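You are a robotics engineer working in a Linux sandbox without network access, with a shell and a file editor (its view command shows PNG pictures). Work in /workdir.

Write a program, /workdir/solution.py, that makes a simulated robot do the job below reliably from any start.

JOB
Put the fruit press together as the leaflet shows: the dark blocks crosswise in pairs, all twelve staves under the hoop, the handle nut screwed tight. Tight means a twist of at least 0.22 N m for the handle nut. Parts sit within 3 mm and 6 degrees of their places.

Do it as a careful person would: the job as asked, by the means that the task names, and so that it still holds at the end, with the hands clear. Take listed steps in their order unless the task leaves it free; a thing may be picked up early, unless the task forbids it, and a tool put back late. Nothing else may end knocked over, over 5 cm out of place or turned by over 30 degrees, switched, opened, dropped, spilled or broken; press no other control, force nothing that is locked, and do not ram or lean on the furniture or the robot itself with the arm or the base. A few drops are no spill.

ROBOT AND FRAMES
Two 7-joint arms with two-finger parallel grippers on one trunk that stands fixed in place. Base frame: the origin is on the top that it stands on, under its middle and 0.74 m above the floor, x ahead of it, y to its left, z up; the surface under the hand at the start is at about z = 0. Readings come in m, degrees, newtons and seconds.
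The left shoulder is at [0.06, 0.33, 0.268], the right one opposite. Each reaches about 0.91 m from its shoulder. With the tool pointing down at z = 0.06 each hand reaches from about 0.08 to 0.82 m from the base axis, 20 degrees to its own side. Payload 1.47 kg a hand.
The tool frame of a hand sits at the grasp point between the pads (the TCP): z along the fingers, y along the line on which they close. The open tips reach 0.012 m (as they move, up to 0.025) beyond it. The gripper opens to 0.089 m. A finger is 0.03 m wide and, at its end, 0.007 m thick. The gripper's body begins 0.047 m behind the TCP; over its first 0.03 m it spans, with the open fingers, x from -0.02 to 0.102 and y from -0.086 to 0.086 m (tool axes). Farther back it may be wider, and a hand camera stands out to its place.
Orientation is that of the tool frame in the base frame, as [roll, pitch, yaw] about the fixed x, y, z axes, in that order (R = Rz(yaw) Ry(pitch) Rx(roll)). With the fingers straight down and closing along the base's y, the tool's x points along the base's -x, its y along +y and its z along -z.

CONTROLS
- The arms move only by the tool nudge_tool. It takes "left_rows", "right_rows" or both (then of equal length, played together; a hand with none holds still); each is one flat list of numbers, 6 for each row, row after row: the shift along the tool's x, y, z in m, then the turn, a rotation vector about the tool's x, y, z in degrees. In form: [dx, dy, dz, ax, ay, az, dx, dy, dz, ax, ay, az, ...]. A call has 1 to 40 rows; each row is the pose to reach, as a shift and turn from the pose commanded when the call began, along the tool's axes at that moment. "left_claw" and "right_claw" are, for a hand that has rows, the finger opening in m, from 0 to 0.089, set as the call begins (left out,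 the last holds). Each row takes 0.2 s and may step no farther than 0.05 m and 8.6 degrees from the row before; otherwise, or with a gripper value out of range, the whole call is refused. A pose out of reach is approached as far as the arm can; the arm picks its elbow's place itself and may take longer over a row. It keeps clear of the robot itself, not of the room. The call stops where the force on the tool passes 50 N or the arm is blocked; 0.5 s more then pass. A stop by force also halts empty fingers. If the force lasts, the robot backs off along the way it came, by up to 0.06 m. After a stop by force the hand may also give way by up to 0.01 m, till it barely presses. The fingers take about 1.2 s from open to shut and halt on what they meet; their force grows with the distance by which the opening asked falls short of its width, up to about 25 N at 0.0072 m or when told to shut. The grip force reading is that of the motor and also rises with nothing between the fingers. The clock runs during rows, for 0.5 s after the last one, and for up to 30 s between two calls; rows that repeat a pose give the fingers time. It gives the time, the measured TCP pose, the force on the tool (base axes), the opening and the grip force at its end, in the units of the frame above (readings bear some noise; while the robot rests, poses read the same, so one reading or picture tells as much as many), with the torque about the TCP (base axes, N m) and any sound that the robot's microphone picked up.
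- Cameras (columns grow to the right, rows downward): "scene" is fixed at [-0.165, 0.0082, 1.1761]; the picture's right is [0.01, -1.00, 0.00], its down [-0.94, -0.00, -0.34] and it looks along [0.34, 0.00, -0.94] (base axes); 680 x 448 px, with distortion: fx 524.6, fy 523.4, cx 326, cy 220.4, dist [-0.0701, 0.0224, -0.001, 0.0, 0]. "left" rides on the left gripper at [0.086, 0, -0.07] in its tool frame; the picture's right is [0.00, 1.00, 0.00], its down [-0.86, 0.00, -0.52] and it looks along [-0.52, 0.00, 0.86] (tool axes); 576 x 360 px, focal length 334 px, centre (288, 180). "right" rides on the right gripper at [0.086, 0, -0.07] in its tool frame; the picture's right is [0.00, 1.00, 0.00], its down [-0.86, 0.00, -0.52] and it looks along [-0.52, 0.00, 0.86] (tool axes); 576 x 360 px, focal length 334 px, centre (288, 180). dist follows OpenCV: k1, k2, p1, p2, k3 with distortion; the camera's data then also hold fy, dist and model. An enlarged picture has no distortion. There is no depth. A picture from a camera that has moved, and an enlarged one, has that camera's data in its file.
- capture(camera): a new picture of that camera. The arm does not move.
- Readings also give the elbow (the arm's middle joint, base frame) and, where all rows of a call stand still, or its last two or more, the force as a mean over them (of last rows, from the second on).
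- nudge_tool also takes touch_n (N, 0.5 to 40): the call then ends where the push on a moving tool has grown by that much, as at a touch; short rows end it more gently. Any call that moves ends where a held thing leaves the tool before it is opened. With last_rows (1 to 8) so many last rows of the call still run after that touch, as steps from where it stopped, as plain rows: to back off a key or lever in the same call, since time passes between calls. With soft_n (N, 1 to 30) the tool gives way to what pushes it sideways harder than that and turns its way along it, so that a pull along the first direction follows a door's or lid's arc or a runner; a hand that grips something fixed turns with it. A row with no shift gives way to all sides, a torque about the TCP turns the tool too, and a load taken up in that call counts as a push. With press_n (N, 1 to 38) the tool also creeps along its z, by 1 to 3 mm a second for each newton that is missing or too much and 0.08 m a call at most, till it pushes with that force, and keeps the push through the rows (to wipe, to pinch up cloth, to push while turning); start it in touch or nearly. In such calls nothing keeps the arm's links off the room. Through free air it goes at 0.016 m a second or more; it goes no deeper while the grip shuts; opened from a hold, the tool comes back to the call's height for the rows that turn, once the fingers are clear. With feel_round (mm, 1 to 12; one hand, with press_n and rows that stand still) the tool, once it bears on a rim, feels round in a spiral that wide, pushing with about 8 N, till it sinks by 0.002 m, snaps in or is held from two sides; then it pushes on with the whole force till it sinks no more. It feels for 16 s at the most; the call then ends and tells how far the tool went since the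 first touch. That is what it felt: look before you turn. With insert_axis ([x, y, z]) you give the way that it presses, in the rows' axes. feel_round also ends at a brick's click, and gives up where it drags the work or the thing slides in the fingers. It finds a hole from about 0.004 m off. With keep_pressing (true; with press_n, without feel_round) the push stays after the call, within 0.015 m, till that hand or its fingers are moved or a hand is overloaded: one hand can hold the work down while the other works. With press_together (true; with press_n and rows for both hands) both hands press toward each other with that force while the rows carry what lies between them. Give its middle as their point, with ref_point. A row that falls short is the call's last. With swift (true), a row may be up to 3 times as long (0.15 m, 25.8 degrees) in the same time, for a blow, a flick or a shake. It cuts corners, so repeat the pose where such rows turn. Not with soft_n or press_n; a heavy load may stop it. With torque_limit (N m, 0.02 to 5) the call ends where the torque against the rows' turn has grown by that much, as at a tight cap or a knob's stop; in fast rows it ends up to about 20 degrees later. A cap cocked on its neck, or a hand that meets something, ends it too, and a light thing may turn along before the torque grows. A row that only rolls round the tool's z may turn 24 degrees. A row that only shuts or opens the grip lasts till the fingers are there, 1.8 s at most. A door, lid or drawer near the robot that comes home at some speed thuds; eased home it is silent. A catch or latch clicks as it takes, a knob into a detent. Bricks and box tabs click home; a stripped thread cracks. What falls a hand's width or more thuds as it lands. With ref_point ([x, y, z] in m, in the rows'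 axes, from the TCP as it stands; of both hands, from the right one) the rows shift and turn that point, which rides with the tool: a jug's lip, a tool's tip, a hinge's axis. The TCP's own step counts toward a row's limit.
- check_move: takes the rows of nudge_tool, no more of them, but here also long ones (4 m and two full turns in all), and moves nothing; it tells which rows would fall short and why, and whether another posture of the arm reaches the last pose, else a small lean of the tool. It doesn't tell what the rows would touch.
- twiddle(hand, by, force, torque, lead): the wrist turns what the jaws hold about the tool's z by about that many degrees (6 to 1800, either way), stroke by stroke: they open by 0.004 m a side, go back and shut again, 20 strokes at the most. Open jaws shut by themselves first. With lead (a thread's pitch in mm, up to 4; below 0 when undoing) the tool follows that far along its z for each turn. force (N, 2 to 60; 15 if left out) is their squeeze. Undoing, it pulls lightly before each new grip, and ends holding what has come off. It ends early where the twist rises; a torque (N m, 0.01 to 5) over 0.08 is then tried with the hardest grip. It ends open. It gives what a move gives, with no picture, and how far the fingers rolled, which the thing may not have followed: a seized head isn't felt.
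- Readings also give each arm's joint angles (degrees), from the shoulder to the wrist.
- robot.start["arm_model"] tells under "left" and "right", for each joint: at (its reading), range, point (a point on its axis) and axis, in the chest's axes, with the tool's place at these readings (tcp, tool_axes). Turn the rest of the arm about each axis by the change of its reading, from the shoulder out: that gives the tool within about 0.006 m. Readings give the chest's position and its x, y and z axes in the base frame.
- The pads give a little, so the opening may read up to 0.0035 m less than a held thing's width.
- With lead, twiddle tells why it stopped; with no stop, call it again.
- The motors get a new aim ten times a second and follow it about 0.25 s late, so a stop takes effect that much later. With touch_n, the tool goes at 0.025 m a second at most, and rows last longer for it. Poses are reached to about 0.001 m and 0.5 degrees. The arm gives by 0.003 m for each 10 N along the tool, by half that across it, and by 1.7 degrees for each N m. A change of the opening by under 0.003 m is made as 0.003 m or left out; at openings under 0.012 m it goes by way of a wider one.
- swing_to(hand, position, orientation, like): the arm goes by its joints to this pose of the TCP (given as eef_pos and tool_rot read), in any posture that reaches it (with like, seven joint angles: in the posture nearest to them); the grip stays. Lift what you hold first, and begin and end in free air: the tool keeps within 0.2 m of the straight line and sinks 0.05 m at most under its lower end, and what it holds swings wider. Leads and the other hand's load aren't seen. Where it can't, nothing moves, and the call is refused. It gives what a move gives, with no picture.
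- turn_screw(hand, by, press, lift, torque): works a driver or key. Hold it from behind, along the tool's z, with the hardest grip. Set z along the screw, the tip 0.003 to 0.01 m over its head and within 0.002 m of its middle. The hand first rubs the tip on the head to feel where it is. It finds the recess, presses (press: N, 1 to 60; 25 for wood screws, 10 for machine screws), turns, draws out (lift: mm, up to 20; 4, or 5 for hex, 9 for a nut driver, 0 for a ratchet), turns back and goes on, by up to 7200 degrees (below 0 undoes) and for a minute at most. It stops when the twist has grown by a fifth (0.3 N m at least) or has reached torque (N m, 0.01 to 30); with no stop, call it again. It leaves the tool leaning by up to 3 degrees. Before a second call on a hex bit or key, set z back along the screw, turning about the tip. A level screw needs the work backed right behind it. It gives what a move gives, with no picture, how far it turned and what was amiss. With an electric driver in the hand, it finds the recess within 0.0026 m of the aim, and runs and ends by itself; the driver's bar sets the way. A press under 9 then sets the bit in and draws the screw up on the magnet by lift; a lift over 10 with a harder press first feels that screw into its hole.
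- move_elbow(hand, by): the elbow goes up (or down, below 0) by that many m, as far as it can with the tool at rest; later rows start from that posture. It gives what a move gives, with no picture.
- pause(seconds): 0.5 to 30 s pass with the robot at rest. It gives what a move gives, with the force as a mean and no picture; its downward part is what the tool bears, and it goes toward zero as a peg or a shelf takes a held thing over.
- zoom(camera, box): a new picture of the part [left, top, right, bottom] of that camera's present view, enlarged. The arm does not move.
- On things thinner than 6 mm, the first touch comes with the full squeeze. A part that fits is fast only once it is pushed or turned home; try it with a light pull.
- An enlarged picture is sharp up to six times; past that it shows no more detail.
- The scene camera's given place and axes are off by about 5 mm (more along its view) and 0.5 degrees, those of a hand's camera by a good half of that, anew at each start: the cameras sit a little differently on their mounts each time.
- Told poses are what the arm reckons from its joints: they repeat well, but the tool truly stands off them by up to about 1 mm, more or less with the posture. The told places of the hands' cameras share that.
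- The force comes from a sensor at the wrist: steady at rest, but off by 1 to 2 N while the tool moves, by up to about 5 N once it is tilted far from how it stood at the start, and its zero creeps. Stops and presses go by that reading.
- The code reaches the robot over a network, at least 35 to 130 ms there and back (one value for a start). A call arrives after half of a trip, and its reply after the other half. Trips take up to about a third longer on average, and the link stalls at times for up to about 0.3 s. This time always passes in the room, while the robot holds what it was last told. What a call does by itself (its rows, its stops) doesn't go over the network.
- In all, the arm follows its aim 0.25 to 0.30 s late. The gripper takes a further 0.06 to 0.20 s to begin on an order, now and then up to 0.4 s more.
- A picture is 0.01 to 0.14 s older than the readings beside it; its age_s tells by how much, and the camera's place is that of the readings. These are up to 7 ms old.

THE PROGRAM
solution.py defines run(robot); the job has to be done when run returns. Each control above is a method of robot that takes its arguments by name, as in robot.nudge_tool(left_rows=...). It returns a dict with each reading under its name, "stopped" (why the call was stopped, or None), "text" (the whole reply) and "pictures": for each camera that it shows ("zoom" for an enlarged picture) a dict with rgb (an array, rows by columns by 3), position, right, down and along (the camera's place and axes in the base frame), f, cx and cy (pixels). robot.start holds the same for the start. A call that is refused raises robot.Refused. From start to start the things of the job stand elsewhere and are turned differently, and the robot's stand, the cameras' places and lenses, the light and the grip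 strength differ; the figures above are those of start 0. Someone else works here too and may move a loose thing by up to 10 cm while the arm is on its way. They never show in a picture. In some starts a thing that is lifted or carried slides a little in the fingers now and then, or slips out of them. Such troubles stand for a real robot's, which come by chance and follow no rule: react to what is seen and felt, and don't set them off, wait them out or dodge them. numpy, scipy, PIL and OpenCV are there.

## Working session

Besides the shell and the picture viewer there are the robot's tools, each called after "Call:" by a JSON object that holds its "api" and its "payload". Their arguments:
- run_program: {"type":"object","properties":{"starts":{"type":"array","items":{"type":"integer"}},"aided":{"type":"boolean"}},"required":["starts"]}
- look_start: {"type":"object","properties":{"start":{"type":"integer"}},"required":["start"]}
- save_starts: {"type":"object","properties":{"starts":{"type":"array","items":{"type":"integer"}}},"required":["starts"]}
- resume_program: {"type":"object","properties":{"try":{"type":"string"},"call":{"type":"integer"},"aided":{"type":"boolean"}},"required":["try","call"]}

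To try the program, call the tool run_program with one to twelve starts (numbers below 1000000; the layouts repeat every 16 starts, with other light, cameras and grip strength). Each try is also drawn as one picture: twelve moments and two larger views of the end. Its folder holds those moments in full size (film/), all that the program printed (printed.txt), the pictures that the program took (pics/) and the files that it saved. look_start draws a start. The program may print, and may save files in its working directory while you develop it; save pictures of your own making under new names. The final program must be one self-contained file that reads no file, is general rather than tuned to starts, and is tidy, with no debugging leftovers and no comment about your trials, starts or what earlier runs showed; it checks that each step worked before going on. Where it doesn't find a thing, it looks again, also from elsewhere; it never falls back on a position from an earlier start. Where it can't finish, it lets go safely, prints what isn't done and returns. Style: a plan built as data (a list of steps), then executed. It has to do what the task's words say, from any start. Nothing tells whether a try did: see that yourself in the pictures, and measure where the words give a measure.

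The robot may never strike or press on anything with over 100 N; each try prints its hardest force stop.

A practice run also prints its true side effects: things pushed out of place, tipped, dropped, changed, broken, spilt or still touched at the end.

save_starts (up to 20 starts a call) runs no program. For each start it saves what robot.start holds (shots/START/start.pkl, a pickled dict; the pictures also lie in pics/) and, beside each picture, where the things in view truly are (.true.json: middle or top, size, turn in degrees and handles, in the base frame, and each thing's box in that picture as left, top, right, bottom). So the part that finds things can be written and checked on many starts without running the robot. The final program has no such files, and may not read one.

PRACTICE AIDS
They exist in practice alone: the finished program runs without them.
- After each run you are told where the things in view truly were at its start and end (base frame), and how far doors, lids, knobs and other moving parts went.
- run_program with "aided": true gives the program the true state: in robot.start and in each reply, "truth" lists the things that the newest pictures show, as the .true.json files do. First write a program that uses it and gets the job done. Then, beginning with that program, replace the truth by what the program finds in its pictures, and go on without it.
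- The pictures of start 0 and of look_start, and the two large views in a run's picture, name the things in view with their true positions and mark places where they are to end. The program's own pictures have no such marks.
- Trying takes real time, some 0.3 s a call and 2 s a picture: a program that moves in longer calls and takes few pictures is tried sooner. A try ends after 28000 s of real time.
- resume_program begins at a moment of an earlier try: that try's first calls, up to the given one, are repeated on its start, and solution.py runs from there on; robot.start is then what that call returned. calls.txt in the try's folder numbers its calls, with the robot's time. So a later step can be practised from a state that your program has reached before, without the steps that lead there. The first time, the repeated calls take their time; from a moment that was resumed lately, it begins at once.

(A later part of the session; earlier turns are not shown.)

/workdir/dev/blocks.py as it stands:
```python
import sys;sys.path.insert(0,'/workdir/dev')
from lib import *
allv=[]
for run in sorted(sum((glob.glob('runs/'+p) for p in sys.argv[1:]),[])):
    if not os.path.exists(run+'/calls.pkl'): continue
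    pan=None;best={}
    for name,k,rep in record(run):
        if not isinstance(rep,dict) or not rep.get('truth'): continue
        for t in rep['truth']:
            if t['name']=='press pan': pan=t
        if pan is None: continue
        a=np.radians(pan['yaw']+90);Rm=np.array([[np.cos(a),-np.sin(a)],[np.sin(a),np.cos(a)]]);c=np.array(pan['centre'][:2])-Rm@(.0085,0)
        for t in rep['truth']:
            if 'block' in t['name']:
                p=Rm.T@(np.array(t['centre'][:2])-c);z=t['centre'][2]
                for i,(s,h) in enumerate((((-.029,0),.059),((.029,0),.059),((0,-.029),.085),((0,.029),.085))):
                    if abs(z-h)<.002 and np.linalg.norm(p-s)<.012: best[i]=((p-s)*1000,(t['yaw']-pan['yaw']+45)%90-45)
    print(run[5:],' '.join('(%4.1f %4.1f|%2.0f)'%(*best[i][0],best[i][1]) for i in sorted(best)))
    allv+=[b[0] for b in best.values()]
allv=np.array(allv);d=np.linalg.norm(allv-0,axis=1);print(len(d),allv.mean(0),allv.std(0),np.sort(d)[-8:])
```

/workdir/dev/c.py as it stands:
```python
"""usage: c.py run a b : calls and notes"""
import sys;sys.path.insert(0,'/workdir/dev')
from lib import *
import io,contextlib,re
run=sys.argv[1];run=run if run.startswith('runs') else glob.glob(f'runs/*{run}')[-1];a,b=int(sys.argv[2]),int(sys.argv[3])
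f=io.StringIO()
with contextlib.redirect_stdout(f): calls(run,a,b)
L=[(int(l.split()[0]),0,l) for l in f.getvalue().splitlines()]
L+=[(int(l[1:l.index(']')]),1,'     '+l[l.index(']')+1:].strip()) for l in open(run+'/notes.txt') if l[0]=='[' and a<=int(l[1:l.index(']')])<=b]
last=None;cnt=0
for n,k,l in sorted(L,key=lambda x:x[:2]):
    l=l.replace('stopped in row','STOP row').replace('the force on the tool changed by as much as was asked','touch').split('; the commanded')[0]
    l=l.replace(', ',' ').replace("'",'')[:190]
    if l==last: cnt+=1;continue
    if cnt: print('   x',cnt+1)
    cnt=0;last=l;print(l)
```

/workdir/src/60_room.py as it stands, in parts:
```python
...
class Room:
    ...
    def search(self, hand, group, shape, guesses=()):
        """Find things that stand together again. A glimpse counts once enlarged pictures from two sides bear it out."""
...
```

Call:
{"api": "run_program", "payload": {"starts": [138,118,128,129,131,132,133,139], "aided": true}}

```text
start 138: the program ran to its end; ended at 1392 s after 736 calls; force stops 0; side effects: none; picture: runs/032_start138/film.png
truly, at the start (base frame, m): press pan middle [0.368, -0.27, 0.068], turned -90.0 degrees; oak stave middle [0.469, -0.026, 0.056], turned 1.0 degrees; oak stave middle [0.47, -0.076, 0.056], turned 1.0 degrees; oak stave middle [0.471, -0.126, 0.056], turned 1.0 degrees; oak stave middle [0.525, -0.024, 0.056], turned 1.0 degrees; oak stave middle [0.526, -0.074, 0.056], turned 1.0 degrees; oak stave middle [0.527, -0.124, 0.056], turned 1.0 degrees; oak stave middle [0.353, -0.424, 0.056], turned 7.0 degrees; oak stave middle [0.358, -0.474, 0.056], turned 7.0 degrees; oak stave middle [0.364, -0.524, 0.056], turned 7.0 degrees; oak stave middle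 [0.408, -0.418, 0.056], turned 7.0 degrees; oak stave middle [0.414, -0.468, 0.056], turned 7.0 degrees; oak stave middle [0.42, -0.517, 0.056], turned 7.0 degrees; dark press block middle [0.404, 0.159, 0.013], turned -103.0 degrees; dark press block middle [0.394, -0.015, 0.013], turned 56.0 degrees; dark press block middle [0.14, 0.062, 0.013], turned 34.0 degrees
truly, at the end (base frame, m): press pan middle [0.368, -0.27, 0.068], turned -90.0 degrees; oak stave middle [0.394, -0.328, 0.08], turned -60.0 degrees; oak stave middle [0.302, -0.304, 0.08], turned 30.0 degrees; oak stave middle [0.302, -0.237, 0.08], turned -30.0 degrees; oak stave middle [0.418, -0.303, 0.08], turned -31.0 degrees; oak stave middle [0.36, -0.203, 0.08], turned 90.0 degrees; oak stave middle [0.293, -0.27, 0.08], turned 180.0 degrees; oak stave middle [0.327, -0.328, 0.08], turned 60.0 degrees; oak stave middle [0.427, -0.27, 0.08], turned 0.0 degrees; oak stave middle [0.418, -0.236, 0.08], turned 30.0 degrees; oak stave middle [0.393, -0.212, 0.08], turned 60.0 degrees; dark press block middle [0.361, -0.242, 0.085], turned 0.0 degrees; dark press block middle [0.389, -0.27, 0.059], turned -91.0 degrees; dark press block middle [0.361, -0.301, 0.085], turned 0.0 degrees; dark press block middle [0.331, -0.272, 0.059], turned -91.0 degrees; oak pressing disc middle [0.361, -0.271, 0.045], turned 51.0 degrees
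[26] TROUBLE aside
[246] TROUBLE the stave slipped out of the fingers
[552] == shift nut right 0.52 0 10 (-12.6 0.0 8.0 | 0.0 90.0 0.0) (428.0 -730.6 15.0 | -12
[572] == shift nut right 0.42 0 3 (-21.6 0.0 23.4 | 0.0 135.0 0.0) (405.6 -730.6 3.3 | -21
The handle nut is down and bore a twist of 0.49 N m.
The press is put together.
calls 736 real 2466 cpu 197

start 118: the program ran to its end; ended at 1313 s after 700 calls; force stops 0; side effects: none; picture: runs/032_start118/film.png
truly, at the start (base frame, m): press pan middle [0.213, -0.062, 0.068], turned -70.0 degrees; oak stave middle [0.435, 0.021, 0.056], turned 20.0 degrees; oak stave middle [0.453, -0.026, 0.056], turned 20.0 degrees; oak stave middle [0.47, -0.073, 0.056], turned 20.0 degrees; oak stave middle [0.488, 0.04, 0.056], turned 20.0 degrees; oak stave middle [0.505, -0.007, 0.056], turned 20.0 degrees; oak stave middle [0.522, -0.053, 0.056], turned 20.0 degrees; oak stave middle [0.383, -0.344, 0.056], turned 22.0 degrees; oak stave middle [0.401, -0.391, 0.056], turned 22.0 degrees; oak stave middle [0.42, -0.437, 0.056], turned 22.0 degrees; oak stave middle [0.435, -0.323, 0.056], turned 22.0 degrees; oak stave middle [0.453, -0.37, 0.056], turned 22.0 degrees; oak stave middle [0.472, -0.416, 0.056], turned 22.0 degrees; dark press block middle [0.336, 0.159, 0.013], turned -11.0 degrees; dark press block middle [0.441, 0.147, 0.013], turned -177.0 degrees; dark press block middle [0.165, 0.128, 0.013], turned -110.0 degrees
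truly, at the end (base frame, m): press pan middle [0.213, -0.062, 0.068], turned -70.0 degrees; oak stave middle [0.248, -0.013, 0.08], turned 50.0 degrees; oak stave middle [0.217, 0.001, 0.08], turned 80.0 degrees; oak stave middle [0.183, -0.002, 0.08], turned 110.0 degrees; oak stave middle [0.154, -0.022, 0.08], turned -40.0 degrees; oak stave middle [0.257, -0.108, 0.08], turned -41.0 degrees; oak stave middle [0.271, -0.076, 0.08], turned -11.0 degrees; oak stave middle [0.143, -0.088, 0.08], turned -160.0 degrees; oak stave middle [0.163, -0.116, 0.08], turned 51.0 degrees; oak stave middle [0.194, -0.131, 0.08], turned 81.0 degrees; oak stave middle [0.268, -0.042, 0.08], turned 20.0 degrees; oak stave middle [0.228, -0.128, 0.08], turned 109.0 degrees; oak stave middle [0.139, -0.054, 0.08], turned 170.0 degrees; dark press block middle [0.233, -0.056, 0.059], turned 110.0 degrees; dark press block middle [0.178, -0.076, 0.059], turned 110.0 degrees; dark press block middle [0.195, -0.038, 0.085], turned -160.0 degrees
[510] TROUBLE the hoop is off its seat
[537] == shift nut right 1.89 2 3 (-22.8 0.0 22.5 | 160.4 -0.0 81.7) (520.3 -564.9 3.3 | -
The handle nut is down and bore a twist of 0.43 N m.
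The press is put together.
calls 700 real 2428 cpu 201

start 128: the program ran to its end; ended at 1254 s after 709 calls; force stops 0; side effects: none; picture: runs/032_start128/film.png
truly, at the start (base frame, m): press pan middle [0.368, -0.07, 0.068], turned -90.0 degrees; oak stave middle [0.433, 0.184, 0.056], turned -6.0 degrees; oak stave middle [0.428, 0.134, 0.056], turned -6.0 degrees; oak stave middle [0.422, 0.084, 0.056], turned -6.0 degrees; oak stave middle [0.489, 0.178, 0.056], turned -6.0 degrees; oak stave middle [0.483, 0.128, 0.056], turned -6.0 degrees; oak stave middle [0.478, 0.078, 0.056], turned -6.0 degrees; oak stave middle [0.426, -0.24, 0.056], turned 2.0 degrees; oak stave middle [0.427, -0.29, 0.056], turned 2.0 degrees; oak stave middle [0.429, -0.34, 0.056], turned 2.0 degrees; oak stave middle [0.482, -0.238, 0.056], turned 2.0 degrees; oak stave middle [0.483, -0.288, 0.056], turned 2.0 degrees; oak stave middle [0.485, -0.338, 0.056], turned 2.0 degrees; dark press block middle [0.476, 0.385, 0.013], turned -148.0 degrees; dark press block middle [0.35, 0.141, 0.013], turned -97.0 degrees; dark press block middle [0.449, 0.286, 0.013], turned 111.0 degrees
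truly, at the end (base frame, m): press pan middle [0.368, -0.07, 0.068], turned -90.0 degrees; oak stave middle [0.418, -0.036, 0.08], turned 30.0 degrees; oak stave middle [0.302, -0.103, 0.08], turned -150.0 degrees; oak stave middle [0.36, -0.003, 0.08], turned -90.0 degrees; oak stave middle [0.327, -0.128, 0.08], turned -120.0 degrees; oak stave middle [0.36, -0.137, 0.08], turned -90.0 degrees; oak stave middle [0.293, -0.07, 0.08], turned 0.0 degrees; oak stave middle [0.427, -0.07, 0.08], turned 0.0 degrees; oak stave middle [0.393, -0.128, 0.08], turned -60.0 degrees; oak stave middle [0.394, -0.012, 0.08], turned 60.0 degrees; oak stave middle [0.418, -0.103, 0.08], turned -30.0 degrees; oak stave middle [0.303, -0.036, 0.08], turned -30.0 degrees; oak stave middle [0.326, -0.012, 0.08], turned -60.0 degrees; dark press block middle [0.331, -0.07, 0.059], turned 90.0 degrees; dark press block middle [0.36, -0.042, 0.085], turned 180.0 degrees; dark press block middle [0.389, -0.069, 0.059], turned 89.0 degrees
[154] == shift block left 3.86 7 17 (0.0 -18.6 33.6 | -110.4 110.4 29.6) (159.0 98.0 0.0 |
[543] == shift nut right 1.12 0 3 (-21.6 0.0 23.4 | 0.0 135.0 0.0) (443.7 -492.6 3.3 | 16.
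The handle nut is down and bore a twist of 0.48 N m.
The press is put together.
calls 709 real 2226 cpu 165

start 129: the program ran to its end; ended at 1306 s after 726 calls; force stops 0; side effects: none; picture: runs/032_start129/film.png
truly, at the start (base frame, m): press pan middle [0.368, -0.07, 0.068], turned -90.0 degrees; oak stave middle [0.465, 0.225, 0.056], turned 2.0 degrees; oak stave middle [0.467, 0.175, 0.056], turned 2.0 degrees; oak stave middle [0.469, 0.125, 0.056], turned 2.0 degrees; oak stave middle [0.521, 0.227, 0.056], turned 2.0 degrees; oak stave middle [0.523, 0.177, 0.056], turned 2.0 degrees; oak stave middle [0.525, 0.127, 0.056], turned 2.0 degrees; oak stave middle [0.46, -0.231, 0.056], turned -13.0 degrees; oak stave middle [0.449, -0.28, 0.056], turned -13.0 degrees; oak stave middle [0.438, -0.329, 0.056], turned -13.0 degrees; oak stave middle [0.515, -0.243, 0.056], turned -13.0 degrees; oak stave middle [0.504, -0.292, 0.056], turned -13.0 degrees; oak stave middle [0.493, -0.341, 0.056], turned -13.0 degrees; dark press block middle [0.362, 0.129, 0.013], turned 96.0 degrees; dark press block middle [0.089, 0.198, 0.013], turned -163.0 degrees; dark press block middle [0.311, 0.22, 0.013], turned -3.0 degrees
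truly, at the end (base frame, m): press pan middle [0.368, -0.07, 0.068], turned -90.0 degrees; oak stave middle [0.394, -0.128, 0.08], turned -60.0 degrees; oak stave middle [0.327, -0.012, 0.08], turned 121.0 degrees; oak stave middle [0.427, -0.07, 0.08], turned 1.0 degrees; oak stave middle [0.418, -0.103, 0.08], turned -30.0 degrees; oak stave middle [0.302, -0.036, 0.08], turned -30.0 degrees; oak stave middle [0.326, -0.127, 0.08], turned 60.0 degrees; oak stave middle [0.293, -0.07, 0.08], turned 0.0 degrees; oak stave middle [0.418, -0.037, 0.08], turned 29.0 degrees; oak stave middle [0.302, -0.104, 0.08], turned 30.0 degrees; oak stave middle [0.394, -0.012, 0.08], turned 60.0 degrees; oak stave middle [0.36, -0.137, 0.08], turned 90.0 degrees; oak stave middle [0.361, -0.003, 0.08], turned 90.0 degrees; dark press block middle [0.36, -0.099, 0.085], turned 0.0 degrees; dark press block middle [0.361, -0.041, 0.085], turned 0.0 degrees; dark press block middle [0.389, -0.07, 0.059], turned 90.0 degrees
[131] TROUBLE the block is not where it was
[542] == shift nut right 0.98 0 10 (-12.6 0.0 8.0 | 0.0 90.0 0.0) (447.4 -507.8 15.0 | -35
[565] == shift nut right 0.32 0 3 (-21.6 0.0 23.4 | 0.0 135.0 0.0) (463.3 -492.0 3.3 | -5.
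The handle nut is down and bore a twist of 0.46 N m.
The press is put together.
calls 726 real 2441 cpu 185

start 131: the program ran to its end; ended at 1289 s after 686 calls; force stops 0; side effects: none; picture: runs/032_start131/film.png
truly, at the start (base frame, m): press pan middle [0.25, 0.079, 0.068], turned -84.0 degrees; oak stave middle [0.449, 0.303, 0.056], turned -11.0 degrees; oak stave middle [0.439, 0.254, 0.056], turned -11.0 degrees; oak stave middle [0.43, 0.205, 0.056], turned -11.0 degrees; oak stave middle [0.504, 0.292, 0.056], turned -11.0 degrees; oak stave middle [0.494, 0.243, 0.056], turned -11.0 degrees; oak stave middle [0.485, 0.194, 0.056], turned -11.0 degrees; oak stave middle [0.434, -0.142, 0.056], turned -4.0 degrees; oak stave middle [0.43, -0.192, 0.056], turned -4.0 degrees; oak stave middle [0.426, -0.242, 0.056], turned -4.0 degrees; oak stave middle [0.489, -0.146, 0.056], turned -4.0 degrees; oak stave middle [0.486, -0.196, 0.056], turned -4.0 degrees; oak stave middle [0.482, -0.246, 0.056], turned -4.0 degrees; dark press block middle [0.465, 0.038, 0.013], turned 6.0 degrees; dark press block middle [0.332, 0.292, 0.013], turned 83.0 degrees; dark press block middle [0.228, 0.256, 0.013], turned 8.0 degrees
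truly, at the end (base frame, m): press pan middle [0.25, 0.079, 0.068], turned -84.0 degrees; oak stave middle [0.202, 0.132, 0.08], turned -54.0 degrees; oak stave middle [0.28, 0.024, 0.08], turned -54.0 degrees; oak stave middle [0.214, 0.017, 0.08], turned 66.0 degrees; oak stave middle [0.181, 0.106, 0.08], turned -25.0 degrees; oak stave middle [0.302, 0.051, 0.08], turned -24.0 degrees; oak stave middle [0.308, 0.085, 0.08], turned 6.0 degrees; oak stave middle [0.175, 0.072, 0.08], turned 6.0 degrees; oak stave middle [0.268, 0.139, 0.08], turned 67.0 degrees; oak stave middle [0.295, 0.118, 0.08], turned 36.0 degrees; oak stave middle [0.248, 0.011, 0.08], turned 96.0 degrees; oak stave middle [0.234, 0.144, 0.08], turned 96.0 degrees; oak stave middle [0.188, 0.039, 0.08], turned 36.0 degrees; dark press block middle [0.27, 0.081, 0.059], turned 95.0 degrees; dark press block middle [0.244, 0.049, 0.085], turned -174.0 degrees; dark press block middle [0.238, 0.108, 0.085], turned -174.0 degrees
[512] == shift nut right 1.46 2 3 (-22.8 0.0 22.5 | 160.4 -0.0 81.7) (501.0 -402.9 3.3 | 1
The handle nut is down and bore a twist of 0.48 N m.
The press is put together.
calls 686 real 2350 cpu 177

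start 132: the program ran to its end; ended at 1245 s after 716 calls; force stops 0; side effects: none; picture: runs/032_start132/film.png
truly, at the start (base frame, m): press pan middle [0.318, 0.18, 0.068], turned -90.0 degrees; oak stave middle [0.385, 0.43, 0.056], turned -2.0 degrees; oak stave middle [0.383, 0.38, 0.056], turned -2.0 degrees; oak stave middle [0.381, 0.33, 0.056], turned -2.0 degrees; oak stave middle [0.441, 0.428, 0.056], turned -2.0 degrees; oak stave middle [0.439, 0.378, 0.056], turned -2.0 degrees; oak stave middle [0.437, 0.328, 0.056], turned -2.0 degrees; oak stave middle [0.413, 0.002, 0.056], turned 4.0 degrees; oak stave middle [0.416, -0.048, 0.056], turned 4.0 degrees; oak stave middle [0.42, -0.098, 0.056], turned 4.0 degrees; oak stave middle [0.469, 0.006, 0.056], turned 4.0 degrees; oak stave middle [0.472, -0.044, 0.056], turned 4.0 degrees; oak stave middle [0.476, -0.094, 0.056], turned 4.0 degrees; dark press block middle [0.133, 0.201, 0.013], turned -38.0 degrees; dark press block middle [0.257, 0.539, 0.013], turned -58.0 degrees; dark press block middle [0.042, 0.457, 0.013], turned 145.0 degrees
truly, at the end (base frame, m): press pan middle [0.318, 0.18, 0.068], turned -90.0 degrees; oak stave middle [0.243, 0.18, 0.08], turned 0.0 degrees; oak stave middle [0.31, 0.113, 0.08], turned -90.0 degrees; oak stave middle [0.343, 0.122, 0.08], turned -59.0 degrees; oak stave middle [0.367, 0.214, 0.08], turned 30.0 degrees; oak stave middle [0.377, 0.18, 0.08], turned 0.0 degrees; oak stave middle [0.368, 0.147, 0.08], turned -30.0 degrees; oak stave middle [0.343, 0.238, 0.08], turned 60.0 degrees; oak stave middle [0.252, 0.146, 0.08], turned 30.0 degrees; oak stave middle [0.276, 0.122, 0.08], turned 60.0 degrees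; oak stave middle [0.31, 0.247, 0.08], turned 90.0 degrees; oak stave middle [0.252, 0.213, 0.08], turned -30.0 degrees; dark press block middle [0.31, 0.152, 0.085], turned 0.0 degrees; dark press block middle [0.281, 0.18, 0.059], turned 89.0 degrees; dark press block middle [0.31, 0.21, 0.085], turned -180.0 degrees; oak pressing disc middle [0.31, 0.181, 0.045], turned -156.0 degrees
[170] == shift block left 3.26 7 17 (0.0 -18.6 33.6 | -110.4 110.4 29.6) (159.0 561.8 0.0 
[539] == shift nut left 1.19 0 3 (-21.6 0.0 23.4 | 0.0 135.0 0.0) (330.0 -280.6 3.3 | 11.0
The handle nut is down and bore a twist of 0.43 N m.
The press is put together.
calls 716 real 2245 cpu 170

start 133: the program ran to its end; ended at 1257 s after 683 calls; force stops 0; side effects: none; picture: runs/032_start133/film.png
truly, at the start (base frame, m): press pan middle [0.368, -0.02, 0.068], turned -90.0 degrees; oak stave middle [0.475, 0.23, 0.056], turned 1.0 degrees; oak stave middle [0.476, 0.181, 0.056], turned 1.0 degrees; oak stave middle [0.476, 0.131, 0.056], turned 1.0 degrees; oak stave middle [0.531, 0.231, 0.056], turned 1.0 degrees; oak stave middle [0.532, 0.181, 0.056], turned 1.0 degrees; oak stave middle [0.532, 0.131, 0.056], turned 1.0 degrees; oak stave middle [0.444, -0.205, 0.056], turned 6.0 degrees; oak stave middle [0.449, -0.254, 0.056], turned 6.0 degrees; oak stave middle [0.454, -0.304, 0.056], turned 6.0 degrees; oak stave middle [0.499, -0.199, 0.056], turned 6.0 degrees; oak stave middle [0.505, -0.249, 0.056], turned 6.0 degrees; oak stave middle [0.51, -0.298, 0.056], turned 6.0 degrees; dark press block middle [0.347, 0.439, 0.013], turned 61.0 degrees; dark press block middle [0.313, 0.307, 0.013], turned -176.0 degrees; dark press block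 middle [0.434, 0.315, 0.013], turned 121.0 degrees
truly, at the end (base frame, m): press pan middle [0.368, -0.02, 0.068], turned -90.0 degrees; oak stave middle [0.327, 0.038, 0.08], turned -60.0 degrees; oak stave middle [0.427, -0.021, 0.08], turned -1.0 degrees; oak stave middle [0.293, -0.021, 0.08], turned 0.0 degrees; oak stave middle [0.302, 0.014, 0.08], turned -30.0 degrees; oak stave middle [0.36, 0.046, 0.08], turned -90.0 degrees; oak stave middle [0.36, -0.087, 0.08], turned -90.0 degrees; oak stave middle [0.419, -0.054, 0.08], turned -30.0 degrees; oak stave middle [0.327, -0.078, 0.08], turned 59.0 degrees; oak stave middle [0.393, 0.038, 0.08], turned 59.0 degrees; oak stave middle [0.394, -0.078, 0.08], turned -60.0 degrees; oak stave middle [0.302, -0.053, 0.08], turned 30.0 degrees; oak stave middle [0.418, 0.013, 0.08], turned 30.0 degrees; dark press block middle [0.36, -0.049, 0.085], turned -179.0 degrees; dark press block middle [0.389, -0.021, 0.059], turned 90.0 degrees; dark press block middle [0.36, 0.007, 0.085], turned -180.0 degrees
[499] == shift nut right 0.49 0 10 (-12.6 0.0 8.0 | 0.0 90.0 0.0) (406.0 -464.1 15.0 | -69
[519] == shift nut right 0.35 0 3 (-21.6 0.0 23.4 | 0.0 135.0 0.0) (405.7 -441.9 3.3 | -16
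The handle nut is down and bore a twist of 0.41 N m.
The press is put together.
calls 683 real 2266 cpu 161

start 139: the program ran to its end; ended at 1275 s after 667 calls; force stops 0; side effects: none; picture: runs/032_start139/film.png
truly, at the start (base frame, m): press pan middle [0.368, -0.07, 0.068], turned -90.0 degrees; oak stave middle [0.439, 0.187, 0.056], turned 1.0 degrees; oak stave middle [0.44, 0.137, 0.056], turned 1.0 degrees; oak stave middle [0.44, 0.087, 0.056], turned 1.0 degrees; oak stave middle [0.495, 0.188, 0.056], turned 1.0 degrees; oak stave middle [0.495, 0.138, 0.056], turned 1.0 degrees; oak stave middle [0.496, 0.088, 0.056], turned 1.0 degrees; oak stave middle [0.423, -0.219, 0.056], turned 1.0 degrees; oak stave middle [0.424, -0.269, 0.056], turned 1.0 degrees; oak stave middle [0.425, -0.319, 0.056], turned 1.0 degrees; oak stave middle [0.479, -0.218, 0.056], turned 1.0 degrees; oak stave middle [0.48, -0.268, 0.056], turned 1.0 degrees; oak stave middle [0.481, -0.318, 0.056], turned 1.0 degrees; dark press block middle [0.363, 0.332, 0.013], turned 2.0 degrees; dark press block middle [0.066, 0.172, 0.013], turned -131.0 degrees; dark press block middle [0.439, 0.271, 0.013], turned -88.0 degrees
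truly, at the end (base frame, m): press pan middle [0.368, -0.07, 0.068], turned -90.0 degrees; oak stave middle [0.302, -0.037, 0.08], turned -30.0 degrees; oak stave middle [0.326, -0.012, 0.08], turned 120.0 degrees; oak stave middle [0.303, -0.104, 0.08], turned 30.0 degrees; oak stave middle [0.393, -0.129, 0.08], turned -60.0 degrees; oak stave middle [0.418, -0.104, 0.08], turned -30.0 degrees; oak stave middle [0.327, -0.128, 0.08], turned 60.0 degrees; oak stave middle [0.293, -0.07, 0.08], turned 0.0 degrees; oak stave middle [0.36, -0.003, 0.08], turned 90.0 degrees; oak stave middle [0.427, -0.071, 0.08], turned 0.0 degrees; oak stave middle [0.36, -0.137, 0.08], turned -90.0 degrees; oak stave middle [0.394, -0.013, 0.08], turned 60.0 degrees; oak stave middle [0.418, -0.037, 0.08], turned 30.0 degrees; dark press block middle [0.331, -0.07, 0.059], turned -90.0 degrees; dark press block middle [0.361, -0.042, 0.085], turned 0.0 degrees; dark press block middle [0.388, -0.07, 0.059], turned -90.0 degrees
[504] == shift nut right 1.06 2 3 (-22.8 0.0 22.5 | 160.4 -0.0 81.7) (425.3 -472.6 3.3 | -
The handle nut is down and bore a twist of 0.54 N m.
The press is put together.
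calls 667 real 2289 cpu 188
```

```bash
cd /workdir; python3 dev/blocks.py '028*' '029*' '030*' '032*'; for s in 138 133; do grep "== block\|placed\|lower\|in hand\| pan \|calib" runs/032_start$s/notes.txt | sed -n 1,34p | cut -c1-150; done
```

```text
028_start61 (-1.5  1.0| 0) ( 0.5  1.0| 0) ( 0.5 -0.0| 0)
028_start63 ( 1.5 -1.0| 0) (-0.5  0.0| 0) (-0.5 -0.0|-1)
028_start64 ( 0.5  0.0| 0) (-0.5  0.0| 0) (-0.5  1.0| 0)
028_start65 ( 0.5 -1.0|-1) (-0.5  0.0| 0) ( 0.5 -1.0| 1)
029_start59 ( 0.5  0.0| 0) (-0.5  0.0| 0) ( 0.5  0.0| 1) ( 0.5  0.0| 0)
029_start62 ( 0.5  1.0| 0) (-0.5  0.0| 0) ( 0.5 -0.0| 1)
029_start66 ( 0.5 -1.0| 0) ( 0.5 -1.0| 0) (-0.5  1.0|-1) ( 1.5 -0.0| 0)
029_start67 ( 0.7  0.8|-1) (-0.6 -0.2| 0) (-0.6 -0.9| 0)
029_start68 ( 0.5  0.0| 0) ( 0.5 -1.0| 0) (-0.5  1.0| 0) (-0.5  1.0| 0)
029_start69 ( 1.5 -1.0| 0) ( 0.5  0.0| 0) ( 1.5  0.0| 0)
029_start70 ( 0.5  0.7| 0) ( 0.7 -0.3| 0) ( 0.1  0.1| 0) ( 0.1  0.6| 0)
029_start71 ( 0.5 -0.6| 0) ( 0.0 -0.2| 1) (-0.0 -0.1| 1)
030_start72 ( 1.5  0.0| 0) ( 0.5  0.0| 0) ( 0.5 -0.0| 0)
030_start73 (-0.5  0.0| 0) (-0.5  0.0| 0) ( 0.5  1.0| 0)
030_start74 
030_start76 (-0.5  0.0| 0) ( 0.5  1.0|-1) ( 1.5  1.0| 0)
030_start82 ( 0.5  0.0| 0) ( 1.5 -2.0| 0) ( 0.5 -0.0| 0)
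030_start87 ( 0.5  0.4| 1) ( 1.0  0.9| 1) (-1.0 -0.2| 1)
032_start118 (-0.2 -1.2| 0) ( 0.3 -1.2| 0) (-0.2 -0.3| 0)
032_start128 ( 0.5  0.0| 0) ( 0.5  1.0|-1) ( 0.5 -1.0| 0)
032_start129 ( 0.5  0.0| 0) ( 0.5  0.0| 0) ( 1.5  0.0| 0)
032_start131 (-0.4 -0.1|-1) (-0.6 -0.2| 0) (-0.4  1.1| 0)
032_start132 ( 0.5  0.0|-1) ( 0.5  1.0| 0) ( 0.5  1.0| 0)
032_start133 ( 0.5  0.0|-1) ( 0.5 -1.0| 0) ( 0.5  0.0| 1)
032_start138 ( 0.5  0.0|-1) ( 1.5 -2.0| 0) ( 1.5 -1.0| 0)
032_start139 ( 0.5  0.0| 0) (-0.5  0.0| 0) ( 1.5 -1.0| 0)
79 [ 0.3226 -0.0362] [0.6764 0.7106] [1.8028 1.8028 1.8028 1.8028 1.8028 1.8028 2.5    2.5   ]
[0] STEP 0 find the pan and the parts 0
[39] turn pan [2.6 2.6 2.9]
[39] calib right 5 [-0.0002 -0.0014 -0.0011 -0.2787 -0.0111 -0.0672] [ 0.3601 -0.2698] -0.2 [0.87 0.9  0.85 0.85 0.91]
[51] turn pan [2.1 2.1 2.4]
[51] calib left 4 [ 0.001   0.0016  0.0035 -0.4783 -0.9749  1.1387] [ 0.3611 -0.2698] -1.5 [0.9  0.92 0.85 0.89]
[69] in hand (0.9 1.4 0.3 | -0.1 -0.1 -0.0) [0.96 0.6  0.76] T?
[69] pan (-0.3 -0.8 -0.3 | -0.1 0.0 -0.1) [0.94 1.   0.45]
[77] lower (-1.3 -0.2 101.7 | -0.2 0.3 -0.2) [-0.4  0.6 -1.2] (0, 0)
[78] in hand (0.2 -0.2 0.1 | 1.1 3.2 -0.0) [0.87 0.62 0.74] T?
[79] lower (-0.3 0.1 99.7 | 1.1 3.4 -0.3) [-0.3  0.2 -1.5] (0, 0)
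[80] in hand (-0.3 0.4 0.1 | 0.0 -0.1 0.0) [0.95 0.61 0.72] T?
[81] lower (0.3 1.3 2.4 | 0.6 -0.0 -0.4) [-2.3  2.8 -1.8] (0, 0)
[84] pan (0.6 0.1 -0.0 | -0.1 -0.1 0.4) [0.89 0.97 0.55]
[84] placed (0.1 -0.4 1.0 | -0.1 0.0 -0.0) [0.96 0.68 0.52] T?
[84] == block left 0.95 0
[103] in hand (0.7 0.6 -0.0 | 0.0 0.0 -0.1) [0.99 0.98 0.88] T[55.1 257.3 168.9 tilt 0/0]
[103] pan (-0.5 -1.2 0.5 | 0.1 0.1 -0.2) [0.92 0.95 0.67]
[111] lower (0.2 1.0 1.6 | 0.3 0.2 -0.0) [-0.2  0.   0.6] (0, 0)
[114] pan (0.2 0.4 -0.1 | 0.2 0.1 -0.0) [0.94 0.94 0.75]
[114] placed (0.2 1.6 0.6 | 0.0 0.2 -1.1) [0.96 1.   0.84] T[55.3 257.1 46.6 tilt 0/0]
[114] == block right 1.05 1
[133] in hand (1.1 0.3 -0.1 | -0.0 -0.4 0.0) [0.86 0.99 0.86] T[-1.1 0.5 0.1 tilt 0/0]
[133] pan (-1.0 1.2 -0.5 | 0.0 0.2 1.2) [0.81 0.98 0.76]
[141] lower (0.0 -0.2 0.4 | 0.2 -0.0 -0.4) [-0.8 -0.1  1.8] (0, 0)
[144] pan (0.1 0.1 -0.7 | 0.0 0.2 0.1) [0.81 0.98 0.76]
[144] placed (0.7 -0.6 0.4 | -0.0 0.1 -0.5) [0.93 1.   1.  ] T[-1.3 1.2 -0.8 tilt 0/0]
[144] == block right 0.61 1
[156] in hand (-0.5 -0.2 -0.0 | 0.3 0.9 -0.2) [0.99 0.9  0.86] T[-0.3 0.1 -0.3 tilt 0/1]
[156] pan (-0.1 0.3 -0.4 | -0.2 -0.1 -0.0) [0.82 0.98 0.76]
[162] lower (-0.2 0.2 0.3 | -0.0 -0.1 -0.1) [-0.5  0.2  1.5] (0, 0)
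[165] pan (0.0 0.0 -0.5 | -0.2 -0.1 0.0) [0.83 0.98 0.74]
[165] placed (-0.2 0.5 0.2 | 0.0 -0.0 -0.4) [0.89 1.   1.  ] T[-0.6 0.0 -0.6 tilt 0/0]
[165] == block right 0.83 2
[179] in hand (0.2 -0.3 -3.2 | -0.0 -0.3 -0.0) [0.96 0.9  0.9 ] T[-1.2 0.7 1.2 tilt 0/1]
[0] STEP 0 find the pan and the parts 0
[35] turn pan [2.6 2.7 3. ]
[35] calib right 5 [ 0.0029 -0.0023  0.0033 -0.1209 -0.2908  0.5839] [ 0.3599 -0.0199] -0.8 [0.9  0.88 0.89 0.89 0.93]
[52] turn pan [2.5 2.5 2.8]
[52] calib left 5 [-0.0001  0.0009  0.0031 -0.0477 -0.046   0.4369] [ 0.3601 -0.0208] -0.4 [0.87 0.85 0.85 0.86 0.9 ]
[67] in hand (0.5 0.4 0.4 | -0.1 -0.1 -0.0) [0.95 0.81 0.77] T?
[67] pan (0.4 0.8 -0.7 | 0.0 -0.0 0.0) [0.94 0.98 0.44]
[74] lower (-0.1 1.0 1.6 | 0.1 0.2 0.0) [-4.  -0.9 -1.2] (0, 0)
[77] pan (-0.1 -0.0 -0.7 | 0.1 -0.0 0.0) [0.9  0.93 0.51]
[77] placed (0.3 0.7 2.1 | -0.1 -0.2 0.0) [0.99 0.93 0.48] T?
[79] pan (0.2 -0.2 0.6 | -0.1 0.1 -0.0) [0.8 0.9 0.8]
[79] placed (-0.2 0.8 0.5 | 0.0 -0.2 -0.0) [0.97 0.92 0.74] T?
[79] == block left 0.39 0
[94] in hand (-0.5 0.3 -0.9 | 0.2 0.1 -0.2) [0.97 0.96 0.91] T[-0.9 0.6 0.5 tilt 0/0]
[94] pan (-0.1 -0.6 0.1 | -0.0 0.1 0.0) [0.84 0.9  0.67]
[101] lower (0.0 -0.3 -0.5 | 0.0 0.1 -0.4) [-1.5 -0.3 -0.1] (0, 0)
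[104] pan (0.2 0.1 0.1 | -0.0 0.1 -0.0) [0.9  0.92 0.75]
[104] placed (0.6 -0.1 0.1 | 0.0 0.1 -0.8) [0.95 0.99 0.84] T[-1.6 0.5 0.2 tilt 0/0]
[104] == block left 0.67 1
[120] in hand (0.5 0.2 -0.1 | 0.2 -0.2 -0.1) [0.98 0.99 0.93] T[-1.2 0.6 0.6 tilt 1/1]
[120] pan (0.3 -0.3 0.1 | -0.2 0.1 -0.1) [0.81 0.98 0.74]
[124] lower (-0.1 0.4 -0.1 | 0.1 -0.2 0.0) [0.5 0.8 0.2] (0, 0)
[127] pan (-0.0 0.1 0.1 | -0.2 0.1 0.0) [0.8  0.97 0.76]
[127] placed (0.1 1.1 -0.1 | 0.0 0.0 -0.1) [0.94 0.96 1.  ] T[-0.9 -0.1 0.0 tilt 0/0]
[127] == block left 0.76 2
[139] in hand (-0.1 0.1 -0.6 | 0.0 1.0 -0.1) [0.95 0.97 0.95] T[0.0 -0.5 -0.3 tilt 0/1]
[139] pan (-0.9 0.6 0.5 | -0.1 0.1 0.0) [0.89 0.89 0.64]
[147] lower (-0.1 0.0 -0.6 | 0.1 0.0 0.4) [-1.1  1.   0.5] (0, 0)
[150] pan (0.3 0.1 0.2 | -0.1 0.1 -0.1) [0.92 0.94 0.91]
[150] placed (0.2 0.4 0.8 | 0.0 0.4 0.1) [0.98 0.94 1.  ] T[0.1 0.1 0.2 tilt 0/0]
[150] == block left 1.2 1
[163] in hand (0.0 0.1 0.7 | 0.1 1.5 -0.1) [0.93 0.86 0.93] T[-61.1 1.2 96.9 tilt 0/1]
[163] pan (0.1 0.4 0.5 | -0.1 -0.0 0.0) [0.79 0.99 0.66]
[169] lower (0.6 -0.2 0.6 | -0.0 0.0 -0.1) [-0.2 -0.1  0.7] (0, 0)
```

```bash
cd /workdir; cat > tmp/t11.py <<'E'
import glob,re,numpy as np
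np.set_printoptions(precision=2,suppress=True)
rows={}
for f in sorted(glob.glob('runs/02[89]*/notes.txt')+glob.glob('runs/03[02]*/notes.txt')):
    part=None;low=None;inh=None
    for l in open(f):
        m=re.match(r'\[\d+\] == (\w+)',l)
        if m: part=m[1];low=None
        v=re.search(r'\(([-\d. ]+)\|([-\d. ]+)\)',l)
        if '] in hand' in l: inh=[float(x) for x in v[1].split()]
        if '] lower' in l: low=[float(x) for x in v[1].split()]
        if '] placed' in l and low is not None:
            rows.setdefault(part,[]).append(low+[float(x) for x in v[1].split()]+inh);low=None
for p,r in rows.items():
    r=np.array(r);print(p,len(r),'lower mean',r[:,:3].mean(0),'sd',r[:,:3].std(0),'placed mean',r[:,3:6].mean(0),'sd',r[:,3:6].std(0),'inhand',r[:,6:].mean(0),r[:,6:].std(0))
    print('   corr',[round(np.corrcoef(r[:,i],r[:,3+i])[0,1],2) for i in range(3)],'resid',(r[:,3:6]-r[:,:3]).std(0),'worst',np.sort(np.linalg.norm(r[:,3:6],axis=1))[-8:], 'corr inhand',[round(np.corrcoef(r[:,6+i],r[:,3+i]-r[:,i])[0,1],2) for i in range(3)])
E
python3 tmp/t11.py; python3 dev/c.py 032_start138 103 114 | cut -c1-200
```

```text
disc 25 lower mean [-0.41  0.5   1.37] sd [0.5  0.51 0.4 ] placed mean [-0.1   0.06  1.58] sd [0.41 0.46 0.32] inhand [0.14 0.05 0.23] [0.51 0.42 0.24]
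   corr [np.float64(0.62), np.float64(0.68), np.float64(-0.03)] resid [0.41 0.39 0.53] worst [1.9  1.91 2.   2.05 2.1  2.13 2.18 2.23] corr inhand [np.float64(-0.05), np.float64(-0.23), np.float64(-0.16)]
block 101 lower mean [-0.07  0.06  0.07] sd [0.42 0.44 1.3 ] placed mean [0.19 0.15 0.06] sd [0.55 0.63 0.44] inhand [-0.04  0.05 -0.54] [0.43 0.32 1.65]
   corr [np.float64(0.65), np.float64(0.74), np.float64(0.42)] resid [0.42 0.43 1.18] worst [1.63 1.67 1.68 1.71 1.72 1.77 1.77 2.56] corr inhand [np.float64(-0.06), np.float64(0.31), np.float64(-0.41)]
collar 25 lower mean [-0.44  0.02  0.99] sd [0.4  0.52 0.56] placed mean [-0.22 -0.06  0.52] sd [0.47 0.65 0.63] inhand [0.14 0.   0.09] [0.37 0.43 0.28]
   corr [np.float64(0.79), np.float64(0.66), np.float64(0.73)] resid [0.29 0.49 0.44] worst [1.24 1.37 1.53 1.56 1.62 1.69 1.73 2.03] corr inhand [np.float64(0.1), np.float64(-0.17), np.float64(0.3)]
stave 300 lower mean [ 0.07 -0.14  0.26] sd [0.42 0.44 1.09] placed mean [ 0.05 -0.21  0.09] sd [0.49 0.61 0.35] inhand [-0.02 -0.08 -0.59] [0.46 0.24 1.83]
   corr [np.float64(0.34), np.float64(0.03), np.float64(-0.12)] resid [0.52 0.74 1.19] worst [1.79 1.85 1.88 1.89 1.91 2.06 2.06 2.13] corr inhand [np.float64(0.07), np.float64(0.43), np.float64(0.15)]
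hoop 27 lower mean [ 0.88 -0.49  0.5 ] sd [0.75 0.8  0.81] placed mean [ 1.14 -0.24  0.5 ] sd [0.88 1.08 0.42] inhand [-0.66 -0.45 -1.37] [0.4  1.38 1.54]
   corr [np.float64(0.87), np.float64(0.83), np.float64(0.02)] resid [0.43 0.61 0.91] worst [2.38 2.41 2.45 2.5  2.53 2.72 2.93 3.1 ] corr inhand [np.float64(0.29), np.float64(0.31), np.float64(-0.32)]
nut 25 lower mean [ 0.06  0.3  -0.56] sd [0.42 0.38 0.36] placed mean [-0.06  0.08 -0.33] sd [0.44 0.62 0.67] inhand [ 0.11  0.38 -0.29] [0.51 0.49 0.28]
   corr [np.float64(0.76), np.float64(0.44), np.float64(0.31)] resid [0.3  0.57 0.66] worst [1.26 1.32 1.35 1.48 1.59 1.62 1.63 1.64] corr inhand [np.float64(-0.33), np.float64(-0.03), np.float64(0.1)]
103 capture l
     in hand (0.7 0.6 -0.0 | 0.0 0.0 -0.1) [0.99 0.98 0.88] T[55.1 257.3 168.9 tilt 0/0]
     pan (-0.5 -1.2 0.5 | 0.1 0.1 -0.2) [0.92 0.95 0.67]
104 nudge l  [0.3282 -0.2704 0.1915] [-179.5 -11.9 -1.5] F [-0.1 0.0 -0.3] w 0.0742 216.2 
105 nudge l  [0.3295 -0.2703 0.1912] [-179.5 -11.9 -1.4] F [0.1 0.0 -0.4] w 0.0742 217.3 
106 nudge l  [0.3283 -0.2713 0.1912] [-179.5 -11.9 -1.5] F [0.2 0.2 -0.3] w 0.0742 218.4 
107 nudge l {touch_n: 4} [0.3288 -0.2708 0.0849] [-179.5 -11.9 -1.5] F [0.1 -0.1 -0.2] w 0.0739 223.7 
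108 nudge l  [0.3287 -0.271 0.0863] [-179.5 -11.9 -1.5] F [0.0 -0.1 -0.3] w 0.0739 224.8 
109 nudge l  [0.3287 -0.2712 0.0847] [-180.0 -12.0 -0.9] F [0.1 0.0 -0.1] w 0.0739 226.7 
110 nudge l  [0.3296 -0.2701 0.0855] [-179.5 -11.9 -1.5] F [-0.1 0.0 -0.3] w 0.0739 227.8 
111 nudge l {touch_n: 5} [0.3286 -0.2715 0.0724] [-179.9 -12.1 -1.4] F [-0.2 0.0 0.6] w 0.0739 229.6 STOP row 6 (left hand): touch
     lower (0.2 1.0 1.6 | 0.3 0.2 -0.0) [-0.2  0.   0.6] (0 0)
112 nudge l {left_claw: 0.089} [0.3287 -0.2715 0.0723] [-179.9 -12.0 -1.4] F [0.0 0.1 0.0] w 0.0888 231.1 
113 nudge l  [0.3288 -0.2712 0.1811] [-179.9 -12.0 -1.4] F [0.1 -0.1 -0.2] w 0.0888 233.0 
114 capture l
     pan (0.2 0.4 -0.1 | 0.2 0.1 -0.0) [0.94 0.94 0.75]
     placed (0.2 1.6 0.6 | 0.0 0.2 -1.1) [0.96 1.   0.84] T[55.3 257.1 46.6 tilt 0/0]
     STEP 3 lay a dark block on the disc (2 of 2) 233
     == block right 1.05 1
```

```bash
cd /workdir; for f in runs/02[89]*/notes.txt runs/03[02]*/notes.txt; do awk '/== hoop/{p=1} /STEP 20/{p=0} p&&/lower|placed|in hand/' $f | sed 's/^\[[0-9]*\] //; s/ T?//; s/  */ /g; s/\] T.*/]/' | awk '/in hand/{printf "H%s %s %s %s %s ",$3,$4,$5,$7,$8} /lower/{printf "| L%s %s %s %s%s ",$2,$3,$4,$(NF-1),$NF} /placed/{printf "| P%s %s %s ",$2,$3,$4} END{print ""}'; done
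```

```text
H(-0.0 -0.6 -0.5 -0.8 -0.3 | L(1.0 -0.9 0.3 (0,0) | P(1.4 -1.0 0.5 
H(-0.5 -2.9 -4.4 -1.7 -2.0 | L(0.3 -0.9 -0.1 (0,0) | P(-0.3 -1.1 0.0 
H(-0.6 0.0 -1.2 -0.7 -0.8 | L(0.3 -0.9 1.0 (0,0) | P(0.6 -1.0 1.0 
H(-0.4 0.3 0.2 -0.3 0.1 | L(0.0 -0.9 0.2 (0,0) | P(0.4 -1.0 1.4 
H(-1.4 -0.6 -1.2 -0.9 -0.9 | L(0.3 -1.0 1.1 (0,0) | P(0.9 -0.2 0.4 
H(-0.2 -2.3 0.1 -0.2 -0.3 | L(0.9 -1.9 1.0 (0,0) | P(1.3 -1.0 0.2 
H(-1.0 1.4 0.0 -0.2 0.2 | L(1.0 -1.4 0.4 (0,0) | P(1.0 -1.1 -0.0 
H(-0.7 -1.2 -1.2 -1.1 -0.7 | L(2.0 -0.3 0.2 (0,0) | P(2.3 -0.2 0.7 | P(1.8 -0.2 0.7 
H(-1.0 -2.0 -1.7 -0.5 -0.5 | L(2.0 -1.5 0.4 (0,0) | P(1.1 -0.7 -0.3 
H(-1.1 -1.9 0.3 -0.0 0.2 | L(0.6 -0.6 1.6 (0,0) | P(0.4 0.4 -0.2 
H(0.4 -2.5 -2.1 -1.9 -4.7 | L(-0.3 0.2 7.6 (0,0) H(-1.0 1.7 -3.4 -2.7 2.3 | L(0.3 0.8 2.0 (0,0) | P(0.0 3.0 0.8 | P(-0.7 3.4 0.8 H(-0.7 -0.3 -1.0 0.5 -0.2 | L(1.1 0.7 0.1 (0,0) | P(1.1 0.2 0.0 
H(-0.2 0.8 0.8 -0.1 -0.9 | L(0.2 -0.4 1.9 (0,0) | P(0.4 -0.3 0.6 
H(-0.7 -1.0 -0.6 -0.7 -0.6 | L(1.8 -0.9 -0.1 (0,0) | P(2.6 -1.2 0.6 | P(2.0 -1.0 0.4 
H(-0.1 -1.7 -0.9 -0.4 -0.1 | L(-0.2 -0.7 0.7 (0,0) | P(-0.1 -0.4 0.3 

H(-1.0 -0.5 -0.4 -0.2 -0.1 | L(-0.1 -0.8 0.6 (0,0) | P(-0.3 -0.7 0.3 
H(-0.3 2.6 -4.1 1.6 -1.8 | L(-0.6 0.4 -0.3 (0,0) | P(0.3 1.5 0.7 
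H(-0.3 -1.1 -4.2 -0.8 -0.9 | L(1.3 -1.7 -1.6 (0,0) | P(1.4 -2.1 0.2 | P(0.9 -1.0 -0.7 
H(-0.1 -5.7 -1.8 -8.0 -1.5 H(1.2 2.6 1.8 7.3 -2.9 | L(0.2 0.2 7.8 (0,0) H(-1.6 2.3 -3.6 -3.0 2.7 | L(0.1 1.2 2.2 (0,0) | P(0.3 2.1 0.8 | P(-0.4 2.5 0.9 H(-0.5 -0.1 -0.4 0.5 -0.1 | L(1.5 -0.2 1.0 (0,0) | P(2.0 -0.1 0.4 | P(1.5 -0.2 0.3 
H(-0.4 -0.9 -1.1 -0.9 -0.5 | L(1.0 -1.1 0.2 (0,0) | P(1.4 -1.1 0.7 
H(-0.4 -1.1 -1.3 -0.5 -0.5 | L(1.0 0.0 -0.0 (0,0) | P(1.9 0.1 1.3 | P(1.0 0.8 0.4 
H(-0.6 -2.2 -4.4 -2.4 -2.1 | L(2.0 -0.3 -0.8 (0,0) | P(2.5 -0.7 0.8 | P(1.9 -0.4 1.3 
H(-0.6 -0.0 0.0 0.3 0.1 | L(1.5 0.8 0.3 (0,0) | P(2.1 0.5 1.0 | P(1.0 -0.2 0.3 
H(-1.3 0.6 -0.6 -0.0 0.1 | L(2.0 0.5 0.3 (0,0) | P(2.2 1.0 0.4 | P(1.7 1.1 0.4 
H(-0.4 0.4 -0.6 -0.0 -0.3 | L(0.7 -0.1 0.3 (0,0) | P(1.5 -0.6 0.2 
H(-0.8 -1.8 -1.6 -0.8 -1.0 | L(1.7 -1.1 0.7 (0,0) | P(2.3 -0.7 0.7 | P(1.9 -0.6 1.0 
```

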